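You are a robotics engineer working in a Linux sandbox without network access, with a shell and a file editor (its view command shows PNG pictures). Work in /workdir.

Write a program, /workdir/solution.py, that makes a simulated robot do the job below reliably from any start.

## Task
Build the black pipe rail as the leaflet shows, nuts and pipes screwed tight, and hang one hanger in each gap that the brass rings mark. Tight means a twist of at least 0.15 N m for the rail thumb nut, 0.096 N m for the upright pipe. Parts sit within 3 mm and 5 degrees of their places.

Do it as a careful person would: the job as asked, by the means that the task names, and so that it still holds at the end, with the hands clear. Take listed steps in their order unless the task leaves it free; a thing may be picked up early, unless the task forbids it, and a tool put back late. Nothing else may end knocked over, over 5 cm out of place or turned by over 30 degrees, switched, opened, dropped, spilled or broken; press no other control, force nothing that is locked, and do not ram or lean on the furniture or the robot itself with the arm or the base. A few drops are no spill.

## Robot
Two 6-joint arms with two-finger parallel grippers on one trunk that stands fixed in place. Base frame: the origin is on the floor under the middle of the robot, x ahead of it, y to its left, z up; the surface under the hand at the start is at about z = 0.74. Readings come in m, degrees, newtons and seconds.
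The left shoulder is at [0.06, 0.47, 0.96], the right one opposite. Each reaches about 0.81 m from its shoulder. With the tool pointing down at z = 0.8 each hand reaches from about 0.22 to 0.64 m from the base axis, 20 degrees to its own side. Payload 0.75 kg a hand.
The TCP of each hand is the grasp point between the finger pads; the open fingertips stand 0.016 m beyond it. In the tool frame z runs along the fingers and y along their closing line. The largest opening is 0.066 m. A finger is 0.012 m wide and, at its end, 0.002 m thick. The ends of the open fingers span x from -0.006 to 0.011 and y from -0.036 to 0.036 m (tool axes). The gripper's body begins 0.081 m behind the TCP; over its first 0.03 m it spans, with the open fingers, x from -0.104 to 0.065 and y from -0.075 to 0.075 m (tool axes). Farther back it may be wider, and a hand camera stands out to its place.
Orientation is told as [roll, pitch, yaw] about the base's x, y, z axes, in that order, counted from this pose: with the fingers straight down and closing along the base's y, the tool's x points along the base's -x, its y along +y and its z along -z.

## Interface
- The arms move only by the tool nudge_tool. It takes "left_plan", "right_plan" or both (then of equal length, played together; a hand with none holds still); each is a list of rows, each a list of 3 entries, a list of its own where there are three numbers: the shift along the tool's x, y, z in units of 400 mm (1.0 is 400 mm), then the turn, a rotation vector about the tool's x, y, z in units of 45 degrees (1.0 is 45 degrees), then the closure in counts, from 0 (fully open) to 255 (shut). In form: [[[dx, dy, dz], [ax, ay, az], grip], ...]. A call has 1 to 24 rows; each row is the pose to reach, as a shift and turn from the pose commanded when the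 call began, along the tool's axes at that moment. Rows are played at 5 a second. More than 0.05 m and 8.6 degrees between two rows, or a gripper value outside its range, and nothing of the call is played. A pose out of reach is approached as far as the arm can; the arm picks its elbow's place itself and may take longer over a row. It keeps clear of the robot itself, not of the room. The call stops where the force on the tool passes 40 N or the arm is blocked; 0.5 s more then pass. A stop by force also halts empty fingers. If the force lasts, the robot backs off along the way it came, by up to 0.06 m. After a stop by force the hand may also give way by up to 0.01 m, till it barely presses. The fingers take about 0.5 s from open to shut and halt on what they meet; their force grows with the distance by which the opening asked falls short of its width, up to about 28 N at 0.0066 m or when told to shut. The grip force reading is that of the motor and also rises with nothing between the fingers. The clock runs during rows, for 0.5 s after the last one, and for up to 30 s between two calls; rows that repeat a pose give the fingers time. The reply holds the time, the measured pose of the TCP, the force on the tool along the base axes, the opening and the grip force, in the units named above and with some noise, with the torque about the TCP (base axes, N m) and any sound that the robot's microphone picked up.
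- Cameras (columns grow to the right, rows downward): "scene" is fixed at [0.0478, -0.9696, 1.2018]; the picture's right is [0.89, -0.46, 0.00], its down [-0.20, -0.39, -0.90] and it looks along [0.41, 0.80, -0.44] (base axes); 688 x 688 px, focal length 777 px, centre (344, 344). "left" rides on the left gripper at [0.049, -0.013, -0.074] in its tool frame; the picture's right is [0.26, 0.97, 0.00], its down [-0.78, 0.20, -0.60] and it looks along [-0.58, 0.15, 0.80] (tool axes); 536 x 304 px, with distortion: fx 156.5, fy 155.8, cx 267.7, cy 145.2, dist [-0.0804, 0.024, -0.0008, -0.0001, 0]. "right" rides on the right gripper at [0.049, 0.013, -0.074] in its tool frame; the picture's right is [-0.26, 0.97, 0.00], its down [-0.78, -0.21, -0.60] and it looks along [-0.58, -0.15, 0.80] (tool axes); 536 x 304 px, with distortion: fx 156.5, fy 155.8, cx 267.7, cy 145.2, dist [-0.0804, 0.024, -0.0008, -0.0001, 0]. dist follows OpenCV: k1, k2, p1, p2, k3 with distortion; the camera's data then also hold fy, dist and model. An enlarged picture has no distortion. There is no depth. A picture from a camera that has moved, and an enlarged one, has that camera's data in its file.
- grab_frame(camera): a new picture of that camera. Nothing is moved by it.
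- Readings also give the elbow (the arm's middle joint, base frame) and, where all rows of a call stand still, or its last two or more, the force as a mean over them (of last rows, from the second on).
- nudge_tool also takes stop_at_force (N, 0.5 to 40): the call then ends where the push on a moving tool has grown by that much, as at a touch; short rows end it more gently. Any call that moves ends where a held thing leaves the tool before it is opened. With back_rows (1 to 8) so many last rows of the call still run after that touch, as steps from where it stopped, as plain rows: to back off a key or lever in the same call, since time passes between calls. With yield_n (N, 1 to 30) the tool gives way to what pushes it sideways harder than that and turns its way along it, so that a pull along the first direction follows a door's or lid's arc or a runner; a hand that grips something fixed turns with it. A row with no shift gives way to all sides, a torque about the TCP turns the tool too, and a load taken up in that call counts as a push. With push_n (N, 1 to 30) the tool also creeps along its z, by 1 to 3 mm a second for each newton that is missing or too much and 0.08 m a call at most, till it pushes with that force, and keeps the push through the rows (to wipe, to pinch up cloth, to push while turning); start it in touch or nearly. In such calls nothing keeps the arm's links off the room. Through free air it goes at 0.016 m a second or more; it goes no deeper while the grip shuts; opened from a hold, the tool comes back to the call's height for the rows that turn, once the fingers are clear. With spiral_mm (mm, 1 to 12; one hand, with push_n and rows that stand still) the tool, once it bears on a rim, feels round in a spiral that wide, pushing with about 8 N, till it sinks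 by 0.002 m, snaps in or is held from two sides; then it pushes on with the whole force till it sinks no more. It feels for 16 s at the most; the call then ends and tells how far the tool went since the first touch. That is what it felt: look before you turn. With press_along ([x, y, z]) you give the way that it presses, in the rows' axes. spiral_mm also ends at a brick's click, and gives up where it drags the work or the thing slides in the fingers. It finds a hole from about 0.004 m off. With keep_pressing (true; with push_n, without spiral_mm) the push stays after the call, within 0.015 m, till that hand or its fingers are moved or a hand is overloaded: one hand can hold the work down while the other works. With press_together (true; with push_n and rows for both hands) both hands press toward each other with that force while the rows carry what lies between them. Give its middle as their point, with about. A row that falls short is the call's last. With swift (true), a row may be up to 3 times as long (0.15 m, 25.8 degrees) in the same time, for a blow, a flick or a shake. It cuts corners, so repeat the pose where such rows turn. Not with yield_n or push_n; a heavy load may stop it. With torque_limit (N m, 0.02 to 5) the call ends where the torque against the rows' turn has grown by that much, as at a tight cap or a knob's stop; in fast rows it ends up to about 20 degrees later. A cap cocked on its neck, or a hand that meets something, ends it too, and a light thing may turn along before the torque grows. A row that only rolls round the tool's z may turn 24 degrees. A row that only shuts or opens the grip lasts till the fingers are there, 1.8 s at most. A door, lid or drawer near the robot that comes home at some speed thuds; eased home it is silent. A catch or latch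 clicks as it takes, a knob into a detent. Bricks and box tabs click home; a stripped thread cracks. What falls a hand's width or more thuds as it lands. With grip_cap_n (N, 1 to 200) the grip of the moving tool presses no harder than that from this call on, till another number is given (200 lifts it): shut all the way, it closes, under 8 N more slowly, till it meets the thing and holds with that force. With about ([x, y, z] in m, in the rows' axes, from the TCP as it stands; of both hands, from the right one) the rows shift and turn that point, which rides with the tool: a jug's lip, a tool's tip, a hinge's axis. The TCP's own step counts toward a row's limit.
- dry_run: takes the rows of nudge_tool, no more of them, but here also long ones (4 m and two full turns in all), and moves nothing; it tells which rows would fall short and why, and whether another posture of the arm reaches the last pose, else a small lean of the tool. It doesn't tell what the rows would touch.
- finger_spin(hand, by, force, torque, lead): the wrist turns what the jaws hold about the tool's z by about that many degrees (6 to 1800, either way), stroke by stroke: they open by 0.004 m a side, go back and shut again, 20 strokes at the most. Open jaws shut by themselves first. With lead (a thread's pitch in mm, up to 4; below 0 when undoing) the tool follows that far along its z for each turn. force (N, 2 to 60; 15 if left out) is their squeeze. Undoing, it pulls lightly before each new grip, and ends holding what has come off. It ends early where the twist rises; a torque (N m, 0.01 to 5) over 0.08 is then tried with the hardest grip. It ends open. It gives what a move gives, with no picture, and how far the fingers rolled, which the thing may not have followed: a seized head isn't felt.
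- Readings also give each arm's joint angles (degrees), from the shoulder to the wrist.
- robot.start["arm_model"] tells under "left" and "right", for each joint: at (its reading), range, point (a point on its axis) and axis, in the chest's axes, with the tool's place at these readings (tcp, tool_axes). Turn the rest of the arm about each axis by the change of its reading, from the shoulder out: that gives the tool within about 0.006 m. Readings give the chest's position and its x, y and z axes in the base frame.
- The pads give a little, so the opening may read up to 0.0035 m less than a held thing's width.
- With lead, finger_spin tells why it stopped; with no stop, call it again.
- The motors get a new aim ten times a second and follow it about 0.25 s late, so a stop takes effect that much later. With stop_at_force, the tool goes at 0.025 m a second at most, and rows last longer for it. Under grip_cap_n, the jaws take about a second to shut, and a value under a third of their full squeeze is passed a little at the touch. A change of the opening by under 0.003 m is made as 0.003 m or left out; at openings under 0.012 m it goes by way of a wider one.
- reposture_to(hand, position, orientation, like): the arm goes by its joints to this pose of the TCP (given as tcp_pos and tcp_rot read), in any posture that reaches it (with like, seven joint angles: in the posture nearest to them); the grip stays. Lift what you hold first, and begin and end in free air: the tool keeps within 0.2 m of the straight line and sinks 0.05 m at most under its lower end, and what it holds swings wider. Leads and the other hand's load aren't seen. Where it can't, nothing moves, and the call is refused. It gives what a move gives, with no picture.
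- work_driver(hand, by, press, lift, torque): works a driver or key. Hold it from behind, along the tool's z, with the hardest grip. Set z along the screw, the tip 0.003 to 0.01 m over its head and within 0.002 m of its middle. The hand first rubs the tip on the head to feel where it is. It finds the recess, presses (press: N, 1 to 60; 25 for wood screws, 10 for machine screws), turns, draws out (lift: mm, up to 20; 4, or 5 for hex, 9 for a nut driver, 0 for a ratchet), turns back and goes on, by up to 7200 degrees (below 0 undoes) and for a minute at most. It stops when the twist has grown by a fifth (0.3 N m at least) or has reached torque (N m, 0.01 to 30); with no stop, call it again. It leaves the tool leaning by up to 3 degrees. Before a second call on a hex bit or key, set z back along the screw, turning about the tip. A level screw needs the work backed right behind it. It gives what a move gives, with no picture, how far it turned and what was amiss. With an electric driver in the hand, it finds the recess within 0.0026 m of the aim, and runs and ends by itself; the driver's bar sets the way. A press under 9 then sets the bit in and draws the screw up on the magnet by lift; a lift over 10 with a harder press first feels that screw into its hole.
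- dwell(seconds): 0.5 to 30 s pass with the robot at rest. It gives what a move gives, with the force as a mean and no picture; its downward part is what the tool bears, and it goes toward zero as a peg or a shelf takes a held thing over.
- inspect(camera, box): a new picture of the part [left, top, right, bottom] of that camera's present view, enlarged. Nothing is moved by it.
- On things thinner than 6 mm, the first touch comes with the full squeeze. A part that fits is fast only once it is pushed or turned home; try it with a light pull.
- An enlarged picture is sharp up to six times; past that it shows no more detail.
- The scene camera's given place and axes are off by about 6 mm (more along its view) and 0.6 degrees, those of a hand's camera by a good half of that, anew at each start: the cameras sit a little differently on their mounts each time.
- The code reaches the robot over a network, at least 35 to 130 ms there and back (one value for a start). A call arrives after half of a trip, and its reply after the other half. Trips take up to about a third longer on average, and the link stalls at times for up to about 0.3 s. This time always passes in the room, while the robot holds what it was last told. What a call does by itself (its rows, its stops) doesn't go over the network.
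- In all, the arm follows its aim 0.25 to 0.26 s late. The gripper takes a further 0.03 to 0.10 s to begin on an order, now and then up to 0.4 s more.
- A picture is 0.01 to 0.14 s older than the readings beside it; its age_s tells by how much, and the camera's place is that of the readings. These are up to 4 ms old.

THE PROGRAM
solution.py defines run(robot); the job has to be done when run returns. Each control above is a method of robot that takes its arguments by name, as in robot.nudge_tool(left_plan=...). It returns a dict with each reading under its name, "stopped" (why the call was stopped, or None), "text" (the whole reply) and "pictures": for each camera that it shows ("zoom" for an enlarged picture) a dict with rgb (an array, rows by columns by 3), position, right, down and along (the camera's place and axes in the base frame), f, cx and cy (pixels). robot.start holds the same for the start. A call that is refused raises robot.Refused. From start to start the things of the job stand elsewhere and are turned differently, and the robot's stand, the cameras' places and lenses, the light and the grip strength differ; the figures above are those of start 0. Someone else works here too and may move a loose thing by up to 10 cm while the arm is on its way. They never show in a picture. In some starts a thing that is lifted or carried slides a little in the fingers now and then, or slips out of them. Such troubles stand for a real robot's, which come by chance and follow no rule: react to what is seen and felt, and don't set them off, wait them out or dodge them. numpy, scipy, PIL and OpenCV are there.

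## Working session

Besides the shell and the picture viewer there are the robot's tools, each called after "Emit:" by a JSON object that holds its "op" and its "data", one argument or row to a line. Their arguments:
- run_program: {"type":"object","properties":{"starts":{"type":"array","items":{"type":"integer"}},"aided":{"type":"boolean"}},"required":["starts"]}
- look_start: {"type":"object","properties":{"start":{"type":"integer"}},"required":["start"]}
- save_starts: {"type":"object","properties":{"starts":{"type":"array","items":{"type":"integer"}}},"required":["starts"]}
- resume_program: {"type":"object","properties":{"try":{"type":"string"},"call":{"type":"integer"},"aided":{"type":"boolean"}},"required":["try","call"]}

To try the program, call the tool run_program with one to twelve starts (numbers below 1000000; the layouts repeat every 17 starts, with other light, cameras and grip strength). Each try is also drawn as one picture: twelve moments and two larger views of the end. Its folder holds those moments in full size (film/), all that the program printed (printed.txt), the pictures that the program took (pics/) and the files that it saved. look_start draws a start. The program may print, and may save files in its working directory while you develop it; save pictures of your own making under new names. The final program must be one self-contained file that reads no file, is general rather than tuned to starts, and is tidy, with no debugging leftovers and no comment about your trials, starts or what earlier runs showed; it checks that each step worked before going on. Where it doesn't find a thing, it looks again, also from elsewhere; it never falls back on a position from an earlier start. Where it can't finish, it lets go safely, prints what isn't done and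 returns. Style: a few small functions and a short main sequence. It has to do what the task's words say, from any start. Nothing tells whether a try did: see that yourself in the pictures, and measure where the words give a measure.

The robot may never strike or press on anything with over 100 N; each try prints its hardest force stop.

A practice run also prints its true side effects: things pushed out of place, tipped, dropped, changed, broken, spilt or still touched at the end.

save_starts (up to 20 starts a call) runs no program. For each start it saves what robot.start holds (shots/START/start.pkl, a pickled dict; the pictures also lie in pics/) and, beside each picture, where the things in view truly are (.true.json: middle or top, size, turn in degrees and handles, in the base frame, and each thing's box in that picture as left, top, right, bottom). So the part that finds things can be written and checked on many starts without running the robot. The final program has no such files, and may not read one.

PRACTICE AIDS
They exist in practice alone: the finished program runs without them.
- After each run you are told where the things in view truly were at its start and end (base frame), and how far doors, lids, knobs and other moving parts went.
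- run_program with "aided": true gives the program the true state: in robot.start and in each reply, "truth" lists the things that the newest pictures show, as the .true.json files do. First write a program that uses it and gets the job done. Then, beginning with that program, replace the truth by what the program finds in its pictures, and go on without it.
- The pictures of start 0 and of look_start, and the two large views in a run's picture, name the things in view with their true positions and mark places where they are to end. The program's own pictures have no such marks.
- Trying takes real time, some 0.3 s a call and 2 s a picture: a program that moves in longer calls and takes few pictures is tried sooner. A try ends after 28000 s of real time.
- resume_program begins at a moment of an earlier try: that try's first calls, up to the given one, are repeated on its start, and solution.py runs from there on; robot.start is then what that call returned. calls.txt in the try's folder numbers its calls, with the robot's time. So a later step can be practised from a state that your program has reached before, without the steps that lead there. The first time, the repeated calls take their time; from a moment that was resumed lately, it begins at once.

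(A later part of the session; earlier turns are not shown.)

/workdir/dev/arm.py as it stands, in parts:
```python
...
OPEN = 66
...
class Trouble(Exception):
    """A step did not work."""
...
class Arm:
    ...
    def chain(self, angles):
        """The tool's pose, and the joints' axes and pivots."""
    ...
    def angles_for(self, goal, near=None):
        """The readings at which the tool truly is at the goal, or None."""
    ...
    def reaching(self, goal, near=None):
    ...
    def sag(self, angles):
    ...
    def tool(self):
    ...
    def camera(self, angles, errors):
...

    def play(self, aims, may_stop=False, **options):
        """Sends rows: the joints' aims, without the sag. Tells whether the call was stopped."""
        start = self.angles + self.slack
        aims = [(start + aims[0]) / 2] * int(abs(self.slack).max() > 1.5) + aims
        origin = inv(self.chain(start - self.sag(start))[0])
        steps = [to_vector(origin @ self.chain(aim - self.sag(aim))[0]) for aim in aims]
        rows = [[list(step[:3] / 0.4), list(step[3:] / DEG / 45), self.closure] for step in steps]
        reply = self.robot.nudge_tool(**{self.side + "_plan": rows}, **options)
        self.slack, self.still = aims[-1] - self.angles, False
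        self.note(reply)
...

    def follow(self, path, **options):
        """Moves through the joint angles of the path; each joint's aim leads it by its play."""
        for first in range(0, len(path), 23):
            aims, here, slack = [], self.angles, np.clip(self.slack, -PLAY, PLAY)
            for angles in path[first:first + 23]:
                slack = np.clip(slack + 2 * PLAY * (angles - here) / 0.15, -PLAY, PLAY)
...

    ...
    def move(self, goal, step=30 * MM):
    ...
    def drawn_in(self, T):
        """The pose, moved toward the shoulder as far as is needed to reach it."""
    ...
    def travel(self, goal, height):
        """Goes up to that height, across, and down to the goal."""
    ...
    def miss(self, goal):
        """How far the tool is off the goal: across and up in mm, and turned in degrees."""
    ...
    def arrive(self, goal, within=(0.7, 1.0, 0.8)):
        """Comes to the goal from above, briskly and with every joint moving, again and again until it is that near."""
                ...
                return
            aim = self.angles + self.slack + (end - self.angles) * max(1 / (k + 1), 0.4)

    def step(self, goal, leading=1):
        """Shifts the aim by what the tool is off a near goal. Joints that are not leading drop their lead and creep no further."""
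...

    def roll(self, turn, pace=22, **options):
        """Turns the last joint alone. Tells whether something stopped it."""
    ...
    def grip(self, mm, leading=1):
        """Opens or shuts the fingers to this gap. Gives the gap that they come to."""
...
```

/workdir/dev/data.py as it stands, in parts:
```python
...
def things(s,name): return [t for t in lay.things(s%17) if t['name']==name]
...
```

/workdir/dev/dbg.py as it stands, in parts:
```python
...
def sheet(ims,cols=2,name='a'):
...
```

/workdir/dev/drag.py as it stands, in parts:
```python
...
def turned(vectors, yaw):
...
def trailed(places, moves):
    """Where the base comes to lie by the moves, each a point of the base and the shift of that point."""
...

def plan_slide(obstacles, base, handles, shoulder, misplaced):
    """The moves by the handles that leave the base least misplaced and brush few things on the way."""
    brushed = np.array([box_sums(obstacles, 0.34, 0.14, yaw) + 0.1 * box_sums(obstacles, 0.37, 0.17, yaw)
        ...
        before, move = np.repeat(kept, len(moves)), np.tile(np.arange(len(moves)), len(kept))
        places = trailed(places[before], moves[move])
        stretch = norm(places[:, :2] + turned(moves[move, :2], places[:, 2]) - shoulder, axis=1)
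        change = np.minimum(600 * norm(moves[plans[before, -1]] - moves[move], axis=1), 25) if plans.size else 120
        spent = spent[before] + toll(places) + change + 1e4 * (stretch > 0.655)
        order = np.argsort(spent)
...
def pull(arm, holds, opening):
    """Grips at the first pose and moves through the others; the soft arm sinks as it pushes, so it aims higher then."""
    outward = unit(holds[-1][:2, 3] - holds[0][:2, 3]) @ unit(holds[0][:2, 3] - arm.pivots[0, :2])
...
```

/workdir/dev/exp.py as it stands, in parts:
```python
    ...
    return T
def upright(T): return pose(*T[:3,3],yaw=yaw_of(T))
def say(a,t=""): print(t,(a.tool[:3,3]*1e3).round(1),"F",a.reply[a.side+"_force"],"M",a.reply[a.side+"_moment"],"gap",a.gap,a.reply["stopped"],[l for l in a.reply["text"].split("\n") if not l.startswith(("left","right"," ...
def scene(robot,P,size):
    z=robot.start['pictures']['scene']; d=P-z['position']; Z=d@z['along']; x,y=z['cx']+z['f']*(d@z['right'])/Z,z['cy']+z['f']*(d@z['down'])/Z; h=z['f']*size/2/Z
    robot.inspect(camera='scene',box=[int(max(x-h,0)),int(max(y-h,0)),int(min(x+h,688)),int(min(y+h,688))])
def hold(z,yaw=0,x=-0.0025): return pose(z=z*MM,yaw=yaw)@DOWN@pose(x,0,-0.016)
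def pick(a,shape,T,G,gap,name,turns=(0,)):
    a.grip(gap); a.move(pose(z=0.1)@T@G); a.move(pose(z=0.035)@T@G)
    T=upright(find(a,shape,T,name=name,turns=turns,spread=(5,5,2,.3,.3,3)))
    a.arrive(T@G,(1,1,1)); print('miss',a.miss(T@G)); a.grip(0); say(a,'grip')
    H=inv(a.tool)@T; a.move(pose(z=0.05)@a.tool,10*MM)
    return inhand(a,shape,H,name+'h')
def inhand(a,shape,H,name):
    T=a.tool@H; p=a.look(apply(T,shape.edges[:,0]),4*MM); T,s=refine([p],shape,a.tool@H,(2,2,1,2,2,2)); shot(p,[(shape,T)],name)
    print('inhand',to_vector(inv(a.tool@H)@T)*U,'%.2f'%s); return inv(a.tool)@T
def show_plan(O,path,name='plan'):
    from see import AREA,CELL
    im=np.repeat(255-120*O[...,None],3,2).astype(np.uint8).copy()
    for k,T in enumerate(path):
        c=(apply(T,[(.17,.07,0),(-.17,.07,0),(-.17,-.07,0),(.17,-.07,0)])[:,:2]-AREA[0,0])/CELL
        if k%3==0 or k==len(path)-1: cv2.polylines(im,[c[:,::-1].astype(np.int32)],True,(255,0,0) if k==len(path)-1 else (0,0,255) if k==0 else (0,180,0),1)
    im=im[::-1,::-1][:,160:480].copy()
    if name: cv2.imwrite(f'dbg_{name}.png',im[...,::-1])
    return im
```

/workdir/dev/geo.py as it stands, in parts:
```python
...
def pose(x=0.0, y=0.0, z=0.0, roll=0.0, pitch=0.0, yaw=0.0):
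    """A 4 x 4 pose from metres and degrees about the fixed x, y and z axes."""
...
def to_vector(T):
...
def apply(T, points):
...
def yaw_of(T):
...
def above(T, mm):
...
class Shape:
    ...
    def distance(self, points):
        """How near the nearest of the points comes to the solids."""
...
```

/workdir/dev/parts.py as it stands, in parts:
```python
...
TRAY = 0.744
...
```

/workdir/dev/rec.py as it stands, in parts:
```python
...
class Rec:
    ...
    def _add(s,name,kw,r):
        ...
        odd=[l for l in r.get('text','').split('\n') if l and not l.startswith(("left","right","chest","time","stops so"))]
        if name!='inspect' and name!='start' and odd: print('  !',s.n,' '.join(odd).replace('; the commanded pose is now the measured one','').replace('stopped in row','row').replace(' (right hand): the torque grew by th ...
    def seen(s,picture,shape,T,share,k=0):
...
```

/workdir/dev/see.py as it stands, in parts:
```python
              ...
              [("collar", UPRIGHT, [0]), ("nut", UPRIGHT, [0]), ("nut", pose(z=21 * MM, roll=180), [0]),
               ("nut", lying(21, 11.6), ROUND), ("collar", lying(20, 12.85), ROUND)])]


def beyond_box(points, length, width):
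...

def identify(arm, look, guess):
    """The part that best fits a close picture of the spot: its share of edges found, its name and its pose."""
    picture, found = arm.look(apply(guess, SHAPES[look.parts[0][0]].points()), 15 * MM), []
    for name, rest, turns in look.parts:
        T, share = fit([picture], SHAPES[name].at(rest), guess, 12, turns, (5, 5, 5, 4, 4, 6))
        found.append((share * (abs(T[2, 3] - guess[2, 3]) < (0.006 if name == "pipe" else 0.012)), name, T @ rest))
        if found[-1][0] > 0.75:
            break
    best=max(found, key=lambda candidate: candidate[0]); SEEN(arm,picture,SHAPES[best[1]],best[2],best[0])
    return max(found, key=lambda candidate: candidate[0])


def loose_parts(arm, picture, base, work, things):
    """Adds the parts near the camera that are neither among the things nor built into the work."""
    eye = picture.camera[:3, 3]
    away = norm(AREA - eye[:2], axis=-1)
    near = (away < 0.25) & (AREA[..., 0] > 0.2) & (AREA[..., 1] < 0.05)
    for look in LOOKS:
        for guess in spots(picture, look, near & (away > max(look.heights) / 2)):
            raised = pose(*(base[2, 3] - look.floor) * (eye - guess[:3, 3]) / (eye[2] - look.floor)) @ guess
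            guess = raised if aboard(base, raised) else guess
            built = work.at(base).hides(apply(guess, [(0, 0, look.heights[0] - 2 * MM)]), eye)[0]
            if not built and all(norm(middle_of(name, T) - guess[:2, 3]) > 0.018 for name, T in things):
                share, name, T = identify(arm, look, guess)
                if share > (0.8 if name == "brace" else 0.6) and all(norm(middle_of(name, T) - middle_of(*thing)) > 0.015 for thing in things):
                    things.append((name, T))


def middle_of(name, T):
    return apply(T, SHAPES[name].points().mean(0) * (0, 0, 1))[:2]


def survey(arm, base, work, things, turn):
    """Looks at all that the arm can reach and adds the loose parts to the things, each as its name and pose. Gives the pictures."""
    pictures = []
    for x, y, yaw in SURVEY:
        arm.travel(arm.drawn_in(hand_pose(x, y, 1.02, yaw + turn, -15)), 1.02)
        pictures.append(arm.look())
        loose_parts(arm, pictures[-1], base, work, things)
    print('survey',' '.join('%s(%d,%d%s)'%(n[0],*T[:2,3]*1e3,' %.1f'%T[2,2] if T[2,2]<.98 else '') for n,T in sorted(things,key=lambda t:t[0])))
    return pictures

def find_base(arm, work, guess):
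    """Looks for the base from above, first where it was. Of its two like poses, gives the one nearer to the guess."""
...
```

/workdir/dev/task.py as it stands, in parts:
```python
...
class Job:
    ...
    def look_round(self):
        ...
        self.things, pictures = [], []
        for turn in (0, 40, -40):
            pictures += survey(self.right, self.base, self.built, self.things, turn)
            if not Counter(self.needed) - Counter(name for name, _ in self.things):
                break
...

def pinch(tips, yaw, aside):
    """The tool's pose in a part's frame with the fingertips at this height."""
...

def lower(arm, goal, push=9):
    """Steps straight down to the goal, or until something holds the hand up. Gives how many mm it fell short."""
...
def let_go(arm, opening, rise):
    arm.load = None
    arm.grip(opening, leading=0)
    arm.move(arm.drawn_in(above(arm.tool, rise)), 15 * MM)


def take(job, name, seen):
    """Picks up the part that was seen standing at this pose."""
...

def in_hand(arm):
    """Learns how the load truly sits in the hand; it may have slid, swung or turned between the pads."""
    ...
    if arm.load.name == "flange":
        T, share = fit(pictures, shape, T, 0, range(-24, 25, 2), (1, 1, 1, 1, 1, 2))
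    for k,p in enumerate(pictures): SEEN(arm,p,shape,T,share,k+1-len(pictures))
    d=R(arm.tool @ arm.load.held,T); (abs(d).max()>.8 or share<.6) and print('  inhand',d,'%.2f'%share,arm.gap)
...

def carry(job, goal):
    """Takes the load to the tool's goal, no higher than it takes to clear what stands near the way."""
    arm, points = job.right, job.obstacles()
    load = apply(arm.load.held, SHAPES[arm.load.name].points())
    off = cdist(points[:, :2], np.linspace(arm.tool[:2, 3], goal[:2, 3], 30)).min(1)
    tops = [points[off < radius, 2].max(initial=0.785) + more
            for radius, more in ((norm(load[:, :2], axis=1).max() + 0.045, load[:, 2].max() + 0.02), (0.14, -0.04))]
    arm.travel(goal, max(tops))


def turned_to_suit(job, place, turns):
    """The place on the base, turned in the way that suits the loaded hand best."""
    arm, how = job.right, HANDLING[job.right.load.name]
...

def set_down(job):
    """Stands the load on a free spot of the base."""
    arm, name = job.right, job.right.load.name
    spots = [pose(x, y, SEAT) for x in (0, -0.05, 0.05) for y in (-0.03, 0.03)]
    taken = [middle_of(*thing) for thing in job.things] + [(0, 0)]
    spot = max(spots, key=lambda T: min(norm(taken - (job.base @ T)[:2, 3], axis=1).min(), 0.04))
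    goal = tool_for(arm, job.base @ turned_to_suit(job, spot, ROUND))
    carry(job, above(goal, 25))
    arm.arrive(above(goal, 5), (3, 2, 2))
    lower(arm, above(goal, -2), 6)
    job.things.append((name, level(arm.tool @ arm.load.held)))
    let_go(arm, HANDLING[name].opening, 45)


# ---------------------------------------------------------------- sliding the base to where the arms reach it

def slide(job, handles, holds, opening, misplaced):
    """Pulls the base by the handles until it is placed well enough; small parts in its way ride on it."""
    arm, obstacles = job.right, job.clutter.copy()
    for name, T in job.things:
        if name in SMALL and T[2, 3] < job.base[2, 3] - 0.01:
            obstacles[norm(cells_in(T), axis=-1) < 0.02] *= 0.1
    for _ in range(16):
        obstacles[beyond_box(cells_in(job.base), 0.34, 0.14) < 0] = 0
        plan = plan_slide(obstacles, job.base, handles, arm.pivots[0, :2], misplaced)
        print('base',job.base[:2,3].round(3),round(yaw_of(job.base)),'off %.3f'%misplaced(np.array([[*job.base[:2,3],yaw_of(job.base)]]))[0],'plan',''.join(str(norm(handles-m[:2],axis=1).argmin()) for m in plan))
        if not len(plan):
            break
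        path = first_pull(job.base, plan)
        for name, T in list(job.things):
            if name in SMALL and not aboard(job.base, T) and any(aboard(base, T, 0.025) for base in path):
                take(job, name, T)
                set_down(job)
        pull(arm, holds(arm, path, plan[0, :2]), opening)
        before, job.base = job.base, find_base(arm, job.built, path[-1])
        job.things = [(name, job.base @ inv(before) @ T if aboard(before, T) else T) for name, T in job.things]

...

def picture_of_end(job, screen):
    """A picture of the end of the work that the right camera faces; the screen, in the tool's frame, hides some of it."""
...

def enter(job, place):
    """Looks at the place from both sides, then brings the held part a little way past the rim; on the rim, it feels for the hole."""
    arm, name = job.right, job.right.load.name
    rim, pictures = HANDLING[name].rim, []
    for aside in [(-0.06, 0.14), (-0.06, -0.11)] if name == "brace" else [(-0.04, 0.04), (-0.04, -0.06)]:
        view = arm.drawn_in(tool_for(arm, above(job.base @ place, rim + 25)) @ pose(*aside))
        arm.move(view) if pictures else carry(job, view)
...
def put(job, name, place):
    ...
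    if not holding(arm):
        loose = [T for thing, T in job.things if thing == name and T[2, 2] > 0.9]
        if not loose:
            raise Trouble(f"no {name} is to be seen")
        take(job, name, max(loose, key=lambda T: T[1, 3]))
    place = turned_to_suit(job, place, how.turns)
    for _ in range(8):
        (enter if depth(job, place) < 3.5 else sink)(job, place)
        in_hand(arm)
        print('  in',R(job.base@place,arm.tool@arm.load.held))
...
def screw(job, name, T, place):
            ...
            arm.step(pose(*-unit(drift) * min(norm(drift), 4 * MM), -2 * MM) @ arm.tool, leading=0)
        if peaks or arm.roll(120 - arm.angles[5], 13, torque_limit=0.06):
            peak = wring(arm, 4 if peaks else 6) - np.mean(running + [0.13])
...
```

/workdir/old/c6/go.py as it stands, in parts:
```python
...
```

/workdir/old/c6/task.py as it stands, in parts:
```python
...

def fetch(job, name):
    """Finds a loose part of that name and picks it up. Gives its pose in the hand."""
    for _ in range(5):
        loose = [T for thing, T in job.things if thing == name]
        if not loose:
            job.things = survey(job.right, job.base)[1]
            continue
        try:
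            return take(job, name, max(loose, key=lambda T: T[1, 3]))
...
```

```bash
cd /workdir/runs; grep -n " 29[0-9]\.[0-9 ] *-50[0-9]" 042_start150/fits.txt | head -5; grep -n " 28[0-9]\.[0-9 ] *-5[56][0-9]" 042_start148/fits.txt | head -3;  grep -n "\[ 30[0-9]\.[0-9 ] *-50[0-9]" 042_start150/fits.txt | head -3; grep -n " 51[01]\.[0-9 ] *-22[0-9]" 042_start148/fits.txt | head; sed -n '205,216p' 042_start149/out.txt; grep -h survey 04[01]*/out.txt | grep -o '[nc]([0-9]*,-[0-9]* [^)]*)' | sort | uniq -c
```

```text
34:82 128 [ 295.1 -508.4  757.8] 0.72
32:81 128 [ 285.7 -564.3  757.2] 0.28
37:98 128 [ 284.9 -562.4  756.5] 0.64
125:721 128 [ 285.  -561.7  756.8] 0.66
120:704 136 [ 511.6 -225.7  767.3] 0.87
rail sits [ 0.6 -0.4 -1.1  0.3  0.1 -0.1] 0.77
== 15: call 1530 t=2094 cpu=98 19:29
>> 16 a hanger
row [383.5 193.5 744.6] 0.77 [0.27 0.69 0.55 0.5  0.76 0.78]
  side [-6.8  1.4  2.6  1.   0.1 -0.2] 0.45
  side [-1.6  1.1  0.1 -0.4 -0.   0.1] 0.37
TROUBLE call 1543 Trouble('the hanger is no longer where it was') fetch_hanger < hang
  watch [ 0.4  0.  -0.8  0.   0.  -0.1] 0.77
hung [-8.1 -8.1  0.   0.1 -1.1  0.6] 0.14
row [383.3 199.4 744.7] 0.84 [0.24 0.73 0.73 0.55 0.74 0.84]
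  side [-5.9 -4.2  1.6  0.6 -0.2 -0.5] 0.63
  side [-0.1  2.3  0.7 -0.1  0.   0. ] 0.73
```

```bash
cd /workdir/dev; python - <<'E'
import cv2,numpy as np
from dbg import sheet
ims=[cv2.imread('/workdir/runs/%s.jpg'%p)[...,::-1] for p in ('042_start150/fits/82','042_start148/fits/98','042_start148/fits/704')]
sheet([cv2.resize(i,(400,int(400*i.shape[0]/i.shape[1]))) for i in ims],3)
E
ls ../shots | head -30; python - <<'E'
import json,glob
f=sorted(glob.glob('/workdir/shots/*/pics/*scene*.true.json'))
for p in f:
    t=json.load(open(p)); t=t if isinstance(t,list) else t.get('things',t)
    print(p.split('/')[3],sorted({x['name'] for x in t}))
E
```

```text
0
1
10
11
12
13
14
15
16
2
3
4
5
6
7
8
9
0 ['brass collar', 'oak base', 'oak brace', 'pipe flange', 'rail thumb nut', 'small hanger', 'top rail', 'upright pipe']
1 ['brass collar', 'oak base', 'oak brace', 'pipe flange', 'rail thumb nut', 'small hanger', 'top rail', 'upright pipe']
10 ['brass collar', 'oak base', 'oak brace', 'pipe flange', 'rail thumb nut', 'small hanger', 'top rail', 'upright pipe']
11 ['brass collar', 'oak base', 'oak brace', 'pipe flange', 'rail thumb nut', 'small hanger', 'top rail', 'upright pipe']
12 ['brass collar', 'oak base', 'oak brace', 'pipe flange', 'rail thumb nut', 'small hanger', 'top rail', 'upright pipe']
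13 ['brass collar', 'oak base', 'oak brace', 'pipe flange', 'rail thumb nut', 'small hanger', 'top rail', 'upright pipe']
14 ['brass collar', 'oak base', 'oak brace', 'pipe flange', 'rail thumb nut', 'small hanger', 'top rail', 'upright pipe']
15 ['brass collar', 'oak base', 'oak brace', 'pipe flange', 'rail thumb nut', 'small hanger', 'top rail', 'upright pipe']
16 ['brass collar', 'oak base', 'oak brace', 'pipe flange', 'rail thumb nut', 'small hanger', 'top rail', 'upright pipe']
2 ['brass collar', 'oak base', 'oak brace', 'pipe flange', 'rail thumb nut', 'small hanger', 'top rail', 'upright pipe']
3 ['brass collar', 'oak base', 'oak brace', 'pipe flange', 'rail thumb nut', 'small hanger', 'top rail', 'upright pipe']
4 ['brass collar', 'oak base', 'oak brace', 'pipe flange', 'rail thumb nut', 'small hanger', 'top rail', 'upright pipe']
5 ['brass collar', 'oak base', 'oak brace', 'pipe flange', 'rail thumb nut', 'small hanger', 'top rail', 'upright pipe']
6 ['brass collar', 'oak base', 'oak brace', 'pipe flange', 'rail thumb nut', 'small hanger', 'top rail', 'upright pipe']
7 ['brass collar', 'oak base', 'oak brace', 'pipe flange', 'rail thumb nut', 'small hanger', 'top rail', 'upright pipe']
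8 ['brass collar', 'oak base', 'oak brace', 'pipe flange', 'rail thumb nut', 'small hanger', 'top rail', 'upright pipe']
9 ['brass collar', 'oak base', 'oak brace', 'pipe flange', 'rail thumb nut', 'small hanger', 'top rail', 'upright pipe']
```

View /workdir/tmp/a.png

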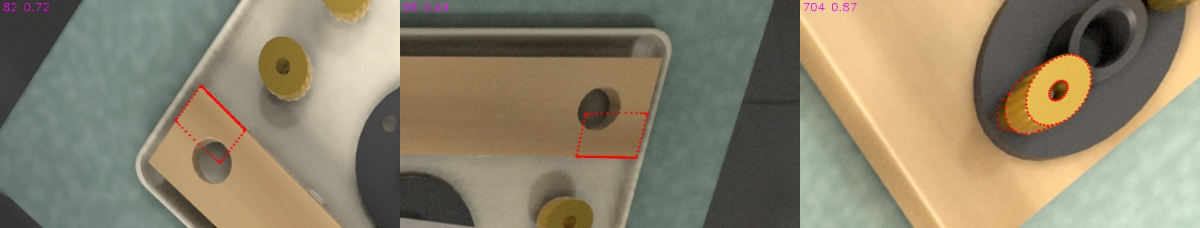

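```bash
cd /workdir; mkdir -p old/c8; cp dev/{geo,parts,arm,see,drag,task,left,main}.py old/c8/
cd dev; python - <<'E'
import re
def sub(f,a,b,n=1):
    s=open(f).read(); assert s.count(a)>=1,(f,a); assert n!=1 or s.count(a)==1,(f,a,s.count(a)); open(f,'w').write(s.replace(a,b))
# ---- arm
sub('arm.py','''    def play(self, aims, may_stop=False, **options):
        """Sends rows: the joints' aims, without the sag. Tells whether the call was stopped."""
        start = self.angles + self.slack
        aims = [(start + aims[0]) / 2] * int(abs(self.slack).max() > 1.5) + aims
        origin = inv(self.chain(start - self.sag(start))[0])
        steps = [to_vector(origin @ self.chain(aim - self.sag(aim))[0]) for aim in aims]
        rows = [[list(step[:3] / 0.4), list(step[3:] / DEG / 45), self.closure] for step in steps]
        reply = self.robot.nudge_tool(**{self.side + "_plan": rows}, **options)
''','''    def rows(self, aims):
        """The rows that give the joints these aims, less their sag."""
        poses = [self.chain(aim - self.sag(aim))[0] for aim in [self.angles + self.slack] + aims]
        steps = [to_vector(inv(poses[0]) @ T) for T in poses[1:]]
        return [[list(step[:3] / 0.4), list(step[3:] / DEG / 45), self.closure] for step in steps]

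    def clears_body(self, goal):
        """Whether the robot lets the tool come down to the goal."""
        aims = list(np.linspace(self.angles, self.reaching(above(goal, 40)), 5)[1:]) + [self.reaching(above(goal, -3))]
        return "row 5" not in self.robot.dry_run(**{self.side + "_plan": self.rows(aims)})["text"]

    def play(self, aims, may_stop=False, **options):
        """Takes the joints through these aims, to the first one in as many rows as it needs. Tells whether it was stopped."""
        shift, turn, _ = self.rows(aims[:1])[0]
        n = int(max(norm(shift) / 0.1, norm(turn) / 0.16)) + 1
        aims = list(np.linspace(self.angles + self.slack, aims[0], n + 1)[1:-1]) + aims
        reply = self.robot.nudge_tool(**{self.side + "_plan": self.rows(aims)}, **options)
''')
sub('arm.py','range(0, len(path), 23)','range(0, len(path), 20)')
sub('arm.py','path[first:first + 23]','path[first:first + 20]')
sub('arm.py','''                return
            aim = self.angles''','''                return
            if k > 2 and self.miss(goal)[:2].max() > 10:
                raise Trouble(f"the {self.side} hand is held up")
            aim = self.angles''')
sub('arm.py','def roll(self, turn, pace=22, **options):','def roll(self, turn, pace=21, **options):')
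# ---- see
sub('see.py','''               ("nut", lying(21, 11.6), ROUND), ("collar", lying(20, 12.85), ROUND)])]
''','''               ("nut", lying(21, 11.6), ROUND), ("collar", lying(20, 12.85), ROUND)])]
FALLEN_PIPE = Look(black, TRAY, [0.008], (0.15, 0.017), ANY_WAY, [("pipe", lying(150, 8.4), range(-4, 5, 2))])
''')
s=open('see.py').read()
a=s.index('def identify'); b=s.index('def find_base')
s=s[:a]+'''def identify(arm, look, guess):
    """The part that best fits a close picture of the spot: its share of edges found, its name and its pose."""
    name, rest, _ = look.parts[0]
    picture, found = arm.look(apply(guess @ rest, SHAPES[name].points()), 15 * MM), []
    for name, rest, turns in look.parts:
        T, share = fit([picture], SHAPES[name].at(rest), guess, 12, turns, (5, 5, 5, 4, 4, 6))
        found.append((share * (abs(T[2, 3] - guess[2, 3]) < (0.006 if len(look.heights) > 1 else 0.012)), name, T @ rest))
        if found[-1][0] > 0.75:
            break
    best=max(found, key=lambda candidate: candidate[0]); SEEN(arm,picture,SHAPES[best[1]],best[2],best[0])
    return max(found, key=lambda candidate: candidate[0])


def middle_of(name, T):
    return apply(T, SHAPES[name].points().mean(0) * (0, 0, 1))


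def inside(shape, name, T):
    return shape.distance(middle_of(name, T)[None]) < 5 * MM


def loose_parts(arm, picture, looks, base, work, things):
    """Adds the parts near the camera that are neither among the things nor built into the work."""
    eye = picture.camera[:3, 3]
    away = norm(AREA - eye[:2], axis=-1)
    near = (away < 0.25) & (AREA[..., 0] > 0.2) & (AREA[..., 1] < 0.08)
    for look in looks:
        for guess in spots(picture, look, near & (away > max(look.heights) / 2)):
            raised = pose(*(base[2, 3] - look.floor) * (eye - guess[:3, 3]) / (eye[2] - look.floor)) @ guess
            guess = raised if aboard(base, raised) else guess
            known = join([work.at(base)] + [SHAPES[name].at(T) for name, T in things])
            if not known.hides(apply(guess, [(0, 0, look.heights[0] - 2 * MM)]), eye)[0]:
                share, name, T = identify(arm, look, guess)
                if share > (0.8 if name == "brace" else 0.6) and not inside(known, name, T):
                    things[:] = [thing for thing in things if not inside(SHAPES[name].at(T), *thing)] + [(name, T)]


def survey(arm, looks, base, work, things, turn):
    """Looks at all that the arm can reach and adds the loose parts to the things, each as its name and pose. Gives the pictures."""
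    pictures = []
    for x, y, yaw in SURVEY:
        arm.travel(arm.drawn_in(hand_pose(x, y, 1.02, yaw + turn, -15)), 1.02)
        pictures.append(arm.look())
        loose_parts(arm, pictures[-1], looks, base, work, things)
    print('survey',' '.join('%s(%d,%d%s)'%(n[0],*T[:2,3]*1e3,' %.1f'%T[2,2] if T[2,2]<.98 else '') for n,T in sorted(things,key=lambda t:t[0])))
    return pictures


'''+s[b:]
open('see.py','w').write(s)
# ---- drag
sub('drag.py','def plan_slide(obstacles, base, handles, shoulder, misplaced):\n    """The moves by the handles that leave the base least misplaced and brush few things on the way."""',
 'def plan_slide(obstacles, base, handles, shoulder, reach, misplaced):\n    """The moves by the handles within reach that leave the base least misplaced and brush few things on the way."""')
sub('drag.py','''        places = trailed(places[before], moves[move])
        stretch = norm(places[:, :2] + turned(moves[move, :2], places[:, 2]) - shoulder, axis=1)
''','''        grip = places[before, :2] + turned(moves[move, :2], places[before, 2]) - shoulder
        places, stretch = trailed(places[before], moves[move]), np.maximum(norm(grip, axis=1), norm(grip + moves[move, 2:], axis=1))
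''')
sub('drag.py','1e4 * (stretch > 0.655)','1e4 * (stretch > reach)')
sub('drag.py','''    """Grips at the first pose and moves through the others; the soft arm sinks as it pushes, so it aims higher then."""''','''    """Grips at the first pose and moves through the others, higher outward since the soft arm sinks. Tells whether the grip held."""''')
sub('drag.py','''    arm.grip(opening, leading=0)
    arm.move(arm.drawn_in(above(arm.tool, 40)))
    arm.grip(OPEN)
''','''    held = arm.gap > 3 * MM
    arm.grip(opening, leading=0)
    arm.move(arm.drawn_in(above(arm.tool, 40)))
    arm.grip(OPEN)
    return held
''')
# ---- task
sub('task.py','''        for turn in (0, 40, -40):
            pictures += survey(self.right, self.base, self.built, self.things, turn)
''','''        for turn in (0, 40, -40):
            pictures += survey(self.right, LOOKS + [FALLEN_PIPE] * (turn != 0), self.base, self.built, self.things, turn)
''')
s=open('task.py').read()
a=s.index('def pinch'); b=s.index('def lower')
s=s[:a]+'''def pinch(tips, yaw, aside, tilt=0):
    """The tool's pose in a part's frame with the fingertips at this height, tilted about the pads."""
    return hand_pose(0, 0, (tips + 7) * MM, yaw, tilt) @ pose(aside * MM, 0, -9 * MM)


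def best_of(arm, tools, opening, points):
    """The index of the tool's pose that is within reach, clear of the points and the robot, and tilts and turns the wrist least."""
    hand = fingers(opening * MM) + PALM + CAMERA

    def merit(tool):
        if any(arm.angles_for(above(tool, mm)) is None for mm in (-3, 0, 40)):
            return -np.inf
        return min(hand.distance(apply(inv(tool), points)), 0.012) - 0.2 * tool[2, 2] - 2e-5 * abs(arm.reaching(tool)[5])
    for k in np.argsort([-merit(tool) for tool in tools]):
        if arm.clears_body(tools[k]):
            return k
    raise Trouble("the hand does not get there")


'''+s[b:]
a=s.index('def take'); b=s.index('def in_hand')
s=s[:a]+'''def upright(T):
    return T[2, 2] > 0.7


def squared(T, mm):
    """The pose turned about that height on its axis till it is upright, level or upside down."""
    lean = 90 * round(np.arccos(np.clip(T[2, 2], -1, 1)) / DEG / 90)
    yaw = np.arctan2(T[1, 2], T[0, 2]) / DEG if lean == 90 else yaw_of(T)
    return pose(*apply(T, (0, 0, mm * MM)), pitch=lean, yaw=yaw) @ pose(z=-mm * MM)


def take(job, name, seen):
    """Picks up the part that was seen at this pose; the hand leans toward the top of one that has fallen."""
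    arm, how, points = job.right, HANDLING[name], job.obstacles(but=seen)
    job.things = [thing for thing in job.things if thing[1] is not seen]
    tips = max(how.tips, (TRAY_RIM - seen[2, 3]) / MM) if name in SMALL else how.tips
    tips = tips if upright(seen) else middle_of(name, pose())[2] / MM - 7
    T = squared(seen, tips + 7)
    hands = [pinch(tips, yaw, how.aside, side * tilt) for yaw in how.grips for tilt in (0, 12, 22, 55, 145) for side in (1, -1)[:1 + (tilt > 0)]]
    hands = [hand for hand in hands if (T @ hand)[2, 2] < -0.81]
    hand = hands[best_of(arm, [T @ hand for hand in hands], how.opening, points)]
    over = (apply(T, SHAPES[name].points())[:, 2].max() - apply(T @ hand, (0, 0, 16 * MM))[2]) / MM + 2
    arm.grip(how.opening)
    arm.travel(above(T @ hand, over + 25), SAFE)
    T, share = sight(arm, SHAPES[name], seen, turns=(-4, 0, 4), spread=(5, 5, 3, 2, 2, 4), pivot=pose(*middle_of(name, seen)))
    print('take',name,(T[:3,3]*1e3).round(1),R(seen,T),'%.2f'%share,'tilt %.0f'%(np.arccos(-hand[2,2])/DEG))
    if share < 0.55:
        raise Trouble(f"the {name} is no longer where it was")
    T = squared(T, tips + 7)
    arm.arrive(above(T @ hand, over), (1, 2, 1))
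    if lower(arm, T @ hand) > 4:
        raise Trouble(f"the fingers do not get round the {name}")
    seize(arm, name, T, hand, how.width)


'''+s[b:]
s=s.replace('''        T, share = fit(pictures, shape, T, 0, range(-24, 25, 2), (1, 1, 1, 1, 1, 2))
''','''        turned_to, more = fit(pictures, shape, T, 0, range(-24, 25, 2), (1, 1, 1, 1, 1, 2))
        print('   flange',R(T,turned_to)[5],'%.2f %.2f'%(share,more))
        T = turned_to if more > share + 0.04 else T
''')
a=s.index('def carry'); b=s.index('def turned_to_suit')
s=s[:a]+'''def carry(job, goal):
    """Takes the load to the tool's goal, no higher than it takes for it and the hand to clear what stands near the way."""
    arm, points, heights = job.right, job.obstacles(), []
    off = cdist(points[:, :2], np.linspace(arm.tool[:2, 3], goal[:2, 3], 30)).min(1)
    for body in apply(arm.load.held, SHAPES[arm.load.name].points()), [(-0.104, 0, -0.081), (0.075, 0, -0.062)]:
        swept = np.concatenate([body @ T[:3, :3].T for T in (arm.tool, goal)])
        near = off < norm(swept[:, :2], axis=1).max() + 0.04
        heights.append(points[near, 2].max(initial=0.785) - swept[:, 2].min() + 0.02)
    arm.travel(goal, max(heights))


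'''+s[b:]
a=s.index('def set_down'); b=s.index('# ---------------------------------------------------------------- sliding')
s=s[:a]+'''def set_down(job):
    """Sets the load on a free spot of the base, as near to upright as the hand can lean there."""
    arm, (name, held, _, _) = job.right, job.right.load
    lean = 42 if name in SMALL else 65
    tilt = np.clip(np.arctan2(-held[0, 2], -held[2, 2]) / DEG, -lean, lean)
    points = job.obstacles()
    spots = apply(job.base, [(x, y, 0) for x in (0, -0.05, 0.05) for y in (-0.03, 0.03)])
    spot = spots[cdist(spots[:, :2], points[:, :2]).min(1).round(3).argmax()]
    tools = [hand_pose(0, 0, 0, yaw, tilt) for yaw in ROUND]
    feet = [apply(tool @ held, SHAPES[name].points()) for tool in tools]
    tools = [pose(*spot - (*foot[:, :2].mean(0), foot[:, 2].min())) @ tool for foot, tool in zip(feet, tools)]
    goal = tools[best_of(arm, tools, HANDLING[name].opening, points)]
    carry(job, above(goal, 25))
    arm.arrive(above(goal, 6), (3, 2, 2))
    lower(arm, above(goal, -2), 6)
    job.things.append((name, arm.tool @ held))
    let_go(arm, HANDLING[name].opening, 45)


def fetch(job, name):
    """Takes a loose part in the way that it is to go in; one that has fallen is stood up first."""
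    for _ in range(5):
        loose = [T for thing, T in job.things if thing == name]
        if not loose:
            break
        T = max(loose, key=lambda T: upright(T) + T[1, 3])
        take(job, name, T)
        if upright(T):
            return
        in_hand(job.right)
        set_down(job)
        job.look_round()
    raise Trouble(f"no standing {name} is to be seen")


'''+s[b:]
s=s.replace('''    arm, obstacles = job.right, job.clutter.copy()
''','''    arm, obstacles, reach = job.right, job.clutter.copy(), 0.612
''').replace('handles, arm.pivots[0, :2], misplaced)','handles, arm.pivots[0, :2], reach, misplaced)').replace('''        pull(arm, holds(arm, path, plan[0, :2]), opening)
''','''        if not pull(arm, holds(arm, path, plan[0, :2]), opening):
            reach = max(reach - 0.015, 0.56)
''')
s=s.replace('''        loose = [T for thing, T in job.things if thing == name and T[2, 2] > 0.9]
        if not loose:
            raise Trouble(f"no {name} is to be seen")
        take(job, name, max(loose, key=lambda T: T[1, 3]))
    place = turned_to_suit(job, place, how.turns)
    for _ in range(8):
        (enter if depth(job, place) < 3.5 else sink)(job, place)
''','''        fetch(job, name)
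    place = turned_to_suit(job, place, how.turns)
    for k in range(8):
        if depth(job, place) < 3.5:
            enter(job, place, BRACE_VIEWS if name == "brace" else VIEWS[k % 2])
        else:
            sink(job, place)
''')
s=s.replace('''def enter(job, place):
    """Looks at the place from both sides, then''','''def enter(job, place, views):
    """Looks at the place from these sides, then''').replace('''    for aside in [(-0.06, 0.14), (-0.06, -0.11)] if name == "brace" else [(-0.04, 0.04), (-0.04, -0.06)]:
''','''    for aside in views:
''').replace('''def picture_of_end(''','''VIEWS = [(-0.04, 0.04), (-0.04, -0.06)], [(0, 0)]
BRACE_VIEWS = (-0.06, 0.14), (-0.06, -0.11)


def picture_of_end(''')
open('task.py','w').write(s)
E
cat t16.py; grep -n "middle_of\|hand_pose(x, y, z" *.py | grep -v "^t[0-9]\|old"
```

```text
from data import *
from drag import *
import time,sys
def survey_data(run):
    L=pickle.load(open(run+'/log.pkl','rb'))
    class R: start=L[0][2]
    a,l=Arm(R,'right'),Arm(R,'left'); a.errors,B=pickle.load(open(run+'/cal.pkl','rb'))[:2]; V=[]
    for n,kw,r,tag in L[1:]:
        if n=='inspect' and tag=='survey':
            class Fake:
                def inspect(self,**k): return r
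            a.robot=Fake(); V.append(a.look())
        elif 'left_tcp_pos' in r: a.note(r)
    return a,l,B,V
def simulate(O,B,H,a,f):
    path=[B]; n=0; txt=''
    while n<20:
        plan=plan_slide(O,path[-1],H,a.pivots[0,:2],f)
        if not len(plan): break
        p=first_pull(path[-1],plan); path+=p[1:-1]; n+=1; txt+=' %d:%d'%(norm(H-plan[0,:2],axis=1).argmin(),len(p)-2)
        holds=(stud_holds if H is STUDS else brace_holds)(a,p,plan[0,:2]); [a.reaching(h) for h in holds]
    E=np.array([[*path[-1][:2,3],yaw_of(path[-1])]]); print('  ',txt,E,'%.3f'%f(E)[0]); return path
if __name__=='__main__':
  ims=[]
  for run in sys.argv[1:]:
    a,l,B,V=survey_data(run); t=time.time()
    if not V: continue
    O,edge=clutter(V,B); print(run[-3:],'edge %.3f'%edge,B[:2,3],round(yaw_of(B)))
    path=simulate(O,B,STUDS,a,lambda P:overreach(P,a,[(POST,0),(-POST,0)],.535,(-3,22),edge))
    B=path[-1]@pose(yaw=180*(path[-1][0,0]<0))
    p2=simulate(O,B,BRACE_ENDS,a,lambda P:overreach(P,l,[(.081,.174),(-.081,.174)],.565,(8,25),edge))
    for p in(path,p2): im=show_plan(O,p,None); cv2.putText(im,run[-3:],(3,14),0,.5,(255,0,255)); ims.append(im)
  sheet(ims,4)
see.py:113:def hand_pose(x, y, z, yaw=0.0, tilt=0.0, roll=0.0):
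see.py:249:def middle_of(name, T):
see.py:254:    return shape.distance(middle_of(name, T)[None]) < 5 * MM
task.py:115:    tips = tips if upright(seen) else middle_of(name, pose())[2] / MM - 7
task.py:123:    T, share = sight(arm, SHAPES[name], seen, turns=(-4, 0, 4), spread=(5, 5, 3, 2, 2, 4), pivot=pose(*middle_of(name, seen)))
```

```bash
cd /workdir/dev; sed -i 's/plan_slide(O,path\[-1\],H,a.pivots\[0,:2\],f)/plan_slide(O,path[-1],H,a.pivots[0,:2],.612,f)/' t16.py; sed -i 's/arm.roll(120 - arm.angles\[5\], 13, /arm.roll(120 - arm.angles[5], 14, /' task.py; ls -d ../runs/*/cal.pkl | tr '\n' ' '; timeout 550 python t16.py $(ls -d ../runs/*/cal.pkl | xargs -n1 dirname | tail -17) 2>&1 | tail -60
```

```text
../runs/018_start118/cal.pkl ../runs/018_start124/cal.pkl ../runs/018_start125/cal.pkl ../runs/018_start126/cal.pkl ../runs/019_start119/cal.pkl ../runs/019_start123/cal.pkl ../runs/019_start126/cal.pkl ../runs/020_start119/cal.pkl ../runs/020_start121/cal.pkl ../runs/020_start123/cal.pkl 119 edge 0.210 [ 0.41 -0.16] -91
    0:7 2:7 2:6 1:7 1:3 [[ 0.39 -0.18 -3.49]] 0.001
    1:6 [[ 0.41 -0.1   9.38]] 0.000
123 edge 0.206 [ 0.47 -0.1 ] 82
    1:2 3:7 2:5 0:7 3:7 2:6 [[  0.39  -0.17 176.39]] 0.008
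    1:6 [[ 0.42 -0.09  8.58]] 0.000
126 edge 0.254 [ 0.52 -0.09] -68
    2:5 0:6 1:7 1:2 1:7 1:1 1:1 [[ 0.39 -0.14 -3.93]] 0.026
    1:6 [[ 0.41 -0.06  8.66]] 0.000
```

```bash
cd /workdir; cat > solution.py <<'E'
import sys; sys.path.insert(0,'/workdir/dev')
from go import *
import traceback
def topple(job,name,x,y,z,yaw,tilt):
    a=job.right
    fetch(job,name); in_hand(a)
    a.travel(hand_pose(x,y,z,yaw,tilt),1.0); a.load=None; a.grip(50); a.move(above(a.tool,60)); print('dropped',name)
@wrap
def run(robot):
    job=Job(robot); calibrate_right(job); keep(job,'00')
    for name,T in sorted([t for t in job.things if t[0]=='nut'],key=lambda t:t[1][1,3])[1:3]:
        take(job,name,T); in_hand(job.right); set_down(job)
    keep(job,'01')
    topple(job,'nut',0.40,-0.32,0.80,0,40)
    topple(job,'collar',0.38,-0.05,0.785,90,50)
    topple(job,'pipe',0.33,0.0,0.885,0,-15)
    job.look_round(); keep(job,'02')
E
```

```text
(no output)
```

Emit:
{"op": "run_program", "data": {
  "starts": [152]
}}

```text
start 152: the program ran to its end; ended at 156 s after 143 calls; force stops 0; side effects: none; picture: runs/045_start152/film.png
truly, at the start (base frame, m): oak base middle [0.388, -0.199, 0.761], turned 7.0 degrees; pipe flange middle [0.318, -0.445, 0.752], turned -94.0 degrees; brass collar middle [0.274, -0.326, 0.75], turned 136.0 degrees; pipe flange middle [0.312, -0.537, 0.752], turned -94.0 degrees; brass collar middle [0.392, -0.446, 0.754], turned -83.0 degrees; oak brace middle [0.355, -0.612, 0.763], turned -4.0 degrees; top rail middle [0.38, 0.206, 0.765], turned -2.0 degrees; small hanger middle [0.251, 0.092, 0.796], turned -2.0 degrees; small hanger middle [0.285, 0.091, 0.796], turned -2.0 degrees; small hanger middle [0.319, 0.09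, 0.796], turned -2.0 degrees; small hanger middle [0.353, 0.089, 0.796], turned -2.0 degrees; small hanger middle [0.387, 0.088, 0.796], turned -2.0 degrees; small hanger middle [0.421, 0.087, 0.796], turned -2.0 degrees; rail thumb nut middle [0.243, -0.421, 0.754], turned -94.0 degrees; rail thumb nut middle [0.226, -0.324, 0.75], turned 83.0 degrees; upright pipe middle [0.481, -0.457, 0.819], turned -94.0 degrees
truly, at the end (base frame, m): oak base middle [0.388, -0.199, 0.761], turned 7.0 degrees; pipe flange middle [0.318, -0.445, 0.752], turned -94.0 degrees; brass collar middle [0.274, -0.326, 0.75], turned 136.0 degrees; pipe flange middle [0.312, -0.537, 0.752], turned -94.0 degrees; brass collar middle [0.392, -0.446, 0.754], turned -83.0 degrees; oak brace middle [0.355, -0.612, 0.763], turned -4.0 degrees; top rail middle [0.38, 0.206, 0.765], turned -2.0 degrees; small hanger middle [0.251, 0.092, 0.796], turned -2.0 degrees; small hanger middle [0.285, 0.091, 0.796], turned -2.0 degrees; small hanger middle [0.319, 0.09, 0.796], turned -2.0 degrees; small hanger middle [0.353, 0.089, 0.796], turned -2.0 degrees; small hanger middle [0.387, 0.088, 0.796], turned -2.0 degrees; small hanger middle [0.421, 0.087, 0.796], turned -2.0 degrees; rail thumb nut middle [0.243, -0.421, 0.754], turned -94.0 degrees; rail thumb nut middle [0.226, -0.324, 0.75], turned 83.0 degrees; upright pipe middle [0.481, -0.457, 0.819], turned -94.0 degrees
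EXC arrive:227 < take:128 < run:12 Trouble('the right hand is held up')
```

```bash
cd /workdir; cut -c1-200 runs/045_start152/out.txt
```

```text
cal 11 [0.22 0.39 0.66] [ 1.46  0.05  0.06 -2.91  0.5   1.37 -2.13 -4.47  0.08 -0.2  -0.15 -0.03] [  6.6 -15.7  -0.3  -0.3]
survey b(354,-609) c(270,-325) c(389,-446) f(315,-444) f(309,-537) n(245,-504) n(239,-421) n(222,-324) n(232,-549) p(474,-545) p(481,-455)
== 00: call 100 t=101 cpu=19 19:52
  ! 101 every row is in reach
take nut [ 245.6 -504.3  742. ] [ 0.4  0.7 -0.4 -0.3  1.  -4. ] 0.84 tilt 12
  lower 12.8 left -0.8 owed -0.5 dF 0.9 [0.6 0.8 0.2]
  ! 119 every row is in reach
  lower 7.4 left 2.2 owed 4.4 dF 8.8 [0.7 2.2 0.1]
take nut [ 240.4 -421.   742.3] [ 0.6  0.7  0.9 -0.6 -0.2 -4. ] 0.84 tilt 0
EXC arrive:227 < take:128 < run:12 Trouble('the right hand is held up')
```

```bash
cd /workdir/dev; python - <<'E'
import pickle
L=pickle.load(open('/workdir/runs/045_start152/log.pkl','rb'))
for k,(n,kw,r,t) in enumerate(L):
    if n=='dry_run': print(k,r['text'][:400])
E
python showlog.py 045 131 143 | cut -c1-120;  python - <<'E'
import pickle
L=pickle.load(open('/workdir/runs/045_start152/log.pkl','rb'))
print(L[-1][2]['text'])
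E
```

```text
101 every row is in reach
119 every row is in reach
131 right hand would fall short: row 4, 5 (row 4: the arm would meet the robot's body; short by 0.006 m and 2.0 degrees; no clear posture reaches the last pose from here; it does with the tool turned by [1.0, 15.0, 0.0] degrees about the base axes)
132 2 rows 0.0 0.0 0.0 | 384.4 -166.9 826.6 F 0.1 -0.4 -4.0 M 0.11 -0.05 -0.09 g 0.0364 
133 5 rows 28.1 7.2 -140.2 | 383.4 -166.9 969.8 F -0.1 0.5 -2.8 M -0.03 -0.11 -0.05 g 0.0364 
134 20 rows 264.7 -71.7 53.8 | 246.5 -405.4 971.2 F 5.3 3.3 1.1 M 0.03 -0.12 -0.1 g 0.0364 
135 1 rows -5.5 11.7 -0.3 | 238.7 -416.7 970.5 F 4.1 3.1 1.5 M -0.07 -0.13 -0.03 g 0.0364 
136 6 rows -1.4 14.4 168.7 | 240.8 -419.9 820.7 F 0.8 -0.4 2.7 M 0.04 0.09 0.08 g 0.0364 
137 dwell | 240.8 -419.9 820.6 F -0.5 -0.7 3.0 M 0.02 0.06 0.05 g 0.0364 
139 1 rows 4.0 -8.3 1.9 | 243.0 -414.4 817.5 F -0.2 -2.3 1.6 M -0.01 0.07 0.07 g 0.0364 
140 5 rows -4.4 10.6 23.4 | 243.3 -413.7 816.2 F -1.0 1.2 3.8 M -0.09 0.06 -0.03 g 0.0364 
141 5 rows -7.2 9.5 31.6 | 243.3 -413.8 816.2 F -1.3 1.2 3.0 M -0.02 0.08 0.01 g 0.0364 
142 5 rows -5.6 4.9 14.6 | 246.1 -413.6 816.2 F -0.3 1.4 4.0 M -0.04 0.07 -0.02 g 0.0364 
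143 5 rows -6.4 4.1 10.9 | 247.9 -413.3 817.0 F 0.5 0.4 3.7 M -0.07 0.05 0.04 g 0.0364 
time: 155.8
left_tcp_pos: [0.2982, 0.3046, 1.0514]
left_tcp_rot: [-0.1, -0.2, 0.1]
left_force: [-0.4, -0.4, 0.2]
left_moment: [-0.02, 0.02, -0.03]
left_finger_gap: 0.066
left_finger_force: 0.1
left_joint angles: [34.8, -13.2, 0.0, 105.9, 0.0, 87.0, 34.9]
left_elbow: [0.052, 0.4759, 1.2661]
right_tcp_pos: [0.2479, -0.4133, 0.817]
right_tcp_rot: [-2.5, 0.9, 174.9]
right_force: [0.5, 0.4, 3.7]
right_moment: [-0.07, 0.05, 0.04]
right_finger_gap: 0.0364
right_finger_force: 0.1
right_joint angles: [14.7, -7.1, 0.0, 153.0, 3.9, 32.4, -163.4]
right_elbow: [0.0811, -0.4639, 1.2651]
right hand out of reach, approached as far as the arm can: row 4 (row 4: the arm would meet the robot's body; short by 0.003 m and 0.0 degrees)
right joints allow a turn about the tool's z of: [330.0, 0.0]
chest position: [0.0, -0.0, 0.96]
chest axes: [[1.0, 0.0, 0.0], [0.0, 1.0, 0.0], [0.0, 0.0, 1.0]]
```

```bash
cd /workdir/dev; python - <<'E'
def sub(f,a,b):
    s=open(f).read(); assert s.count(a)==1,(f,a,s.count(a)); open(f,'w').write(s.replace(a,b))
sub('arm.py','''        return "row 5" not in self.robot.dry_run(**{self.side + "_plan": self.rows(aims)})["text"]''','''        short_rows = self.robot.dry_run(**{self.side + "_plan": self.rows(aims)})["text"].split("(")[0]
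        return str(len(aims)) not in short_rows''')
sub('task.py','''turns=(-4, 0, 4), spread=(5, 5, 3, 2, 2, 4), pivot''','''turns=turns, spread=(5, 5, 3, 2, 2, 4), pivot''')
sub('task.py','''    arm.travel(above(T @ hand, over + 25), SAFE)
''','''    arm.travel(above(T @ hand, over + 25), SAFE)
    turns = (0,) if upright(seen) and how.grips is ROUND else (-4, 0, 4)
''')
sub('rec.py',"if name!='inspect' and name!='start' and odd","if name not in('inspect','start','dry_run') and odd")
E
```

```text
(no output)
```

Emit:
{"op": "run_program", "data": {
  "starts": [152]
}}

```text
start 152: the program ran to its end; ended at 379 s after 341 calls; force stops 0; side effects: none; picture: runs/046_start152/film.png
truly, at the start (base frame, m): oak base middle [0.388, -0.199, 0.761], turned 7.0 degrees; pipe flange middle [0.318, -0.445, 0.752], turned -94.0 degrees; brass collar middle [0.274, -0.326, 0.75], turned 136.0 degrees; pipe flange middle [0.312, -0.537, 0.752], turned -94.0 degrees; brass collar middle [0.392, -0.446, 0.754], turned -83.0 degrees; oak brace middle [0.355, -0.612, 0.763], turned -4.0 degrees; top rail middle [0.38, 0.206, 0.765], turned -2.0 degrees; small hanger middle [0.251, 0.092, 0.796], turned -2.0 degrees; small hanger middle [0.285, 0.091, 0.796], turned -2.0 degrees; small hanger middle [0.319, 0.09, 0.796], turned -2.0 degrees; small hanger middle [0.353, 0.089, 0.796], turned -2.0 degrees; small hanger middle [0.387, 0.088, 0.796], turned -2.0 degrees; small hanger middle [0.421, 0.087, 0.796], turned -2.0 degrees; rail thumb nut middle [0.243, -0.421, 0.754], turned -94.0 degrees; rail thumb nut middle [0.226, -0.324, 0.75], turned 83.0 degrees; upright pipe middle [0.481, -0.457, 0.819], turned -94.0 degrees
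truly, at the end (base frame, m): oak base middle [0.388, -0.199, 0.761], turned 7.0 degrees; pipe flange middle [0.318, -0.445, 0.752], turned -94.0 degrees; brass collar middle [0.384, -0.021, 0.75], turned 73.0 degrees; pipe flange middle [0.312, -0.537, 0.752], turned -94.0 degrees; brass collar middle [0.392, -0.447, 0.754], turned -82.0 degrees; oak brace middle [0.355, -0.612, 0.763], turned -4.0 degrees; top rail middle [0.38, 0.206, 0.765], turned -2.0 degrees; small hanger middle [0.251, 0.092, 0.796], turned -2.0 degrees; small hanger middle [0.285, 0.091, 0.796], turned -2.0 degrees; small hanger middle [0.319, 0.09, 0.796], turned -2.0 degrees; small hanger middle [0.354, 0.107, 0.796], turned -1.0 degrees; small hanger middle [0.389, 0.122, 0.796], turned -2.0 degrees; small hanger middle [0.423, 0.13, 0.796], turned -2.0 degrees; rail thumb nut middle [0.391, -0.23, 0.772], turned -64.0 degrees; rail thumb nut middle [0.226, -0.324, 0.75], turned 83.0 degrees; upright pipe middle [0.394, 0.007, 0.753], turned -93.0 degrees
== 02: call 341 t=376 cpu=78 20:01
```

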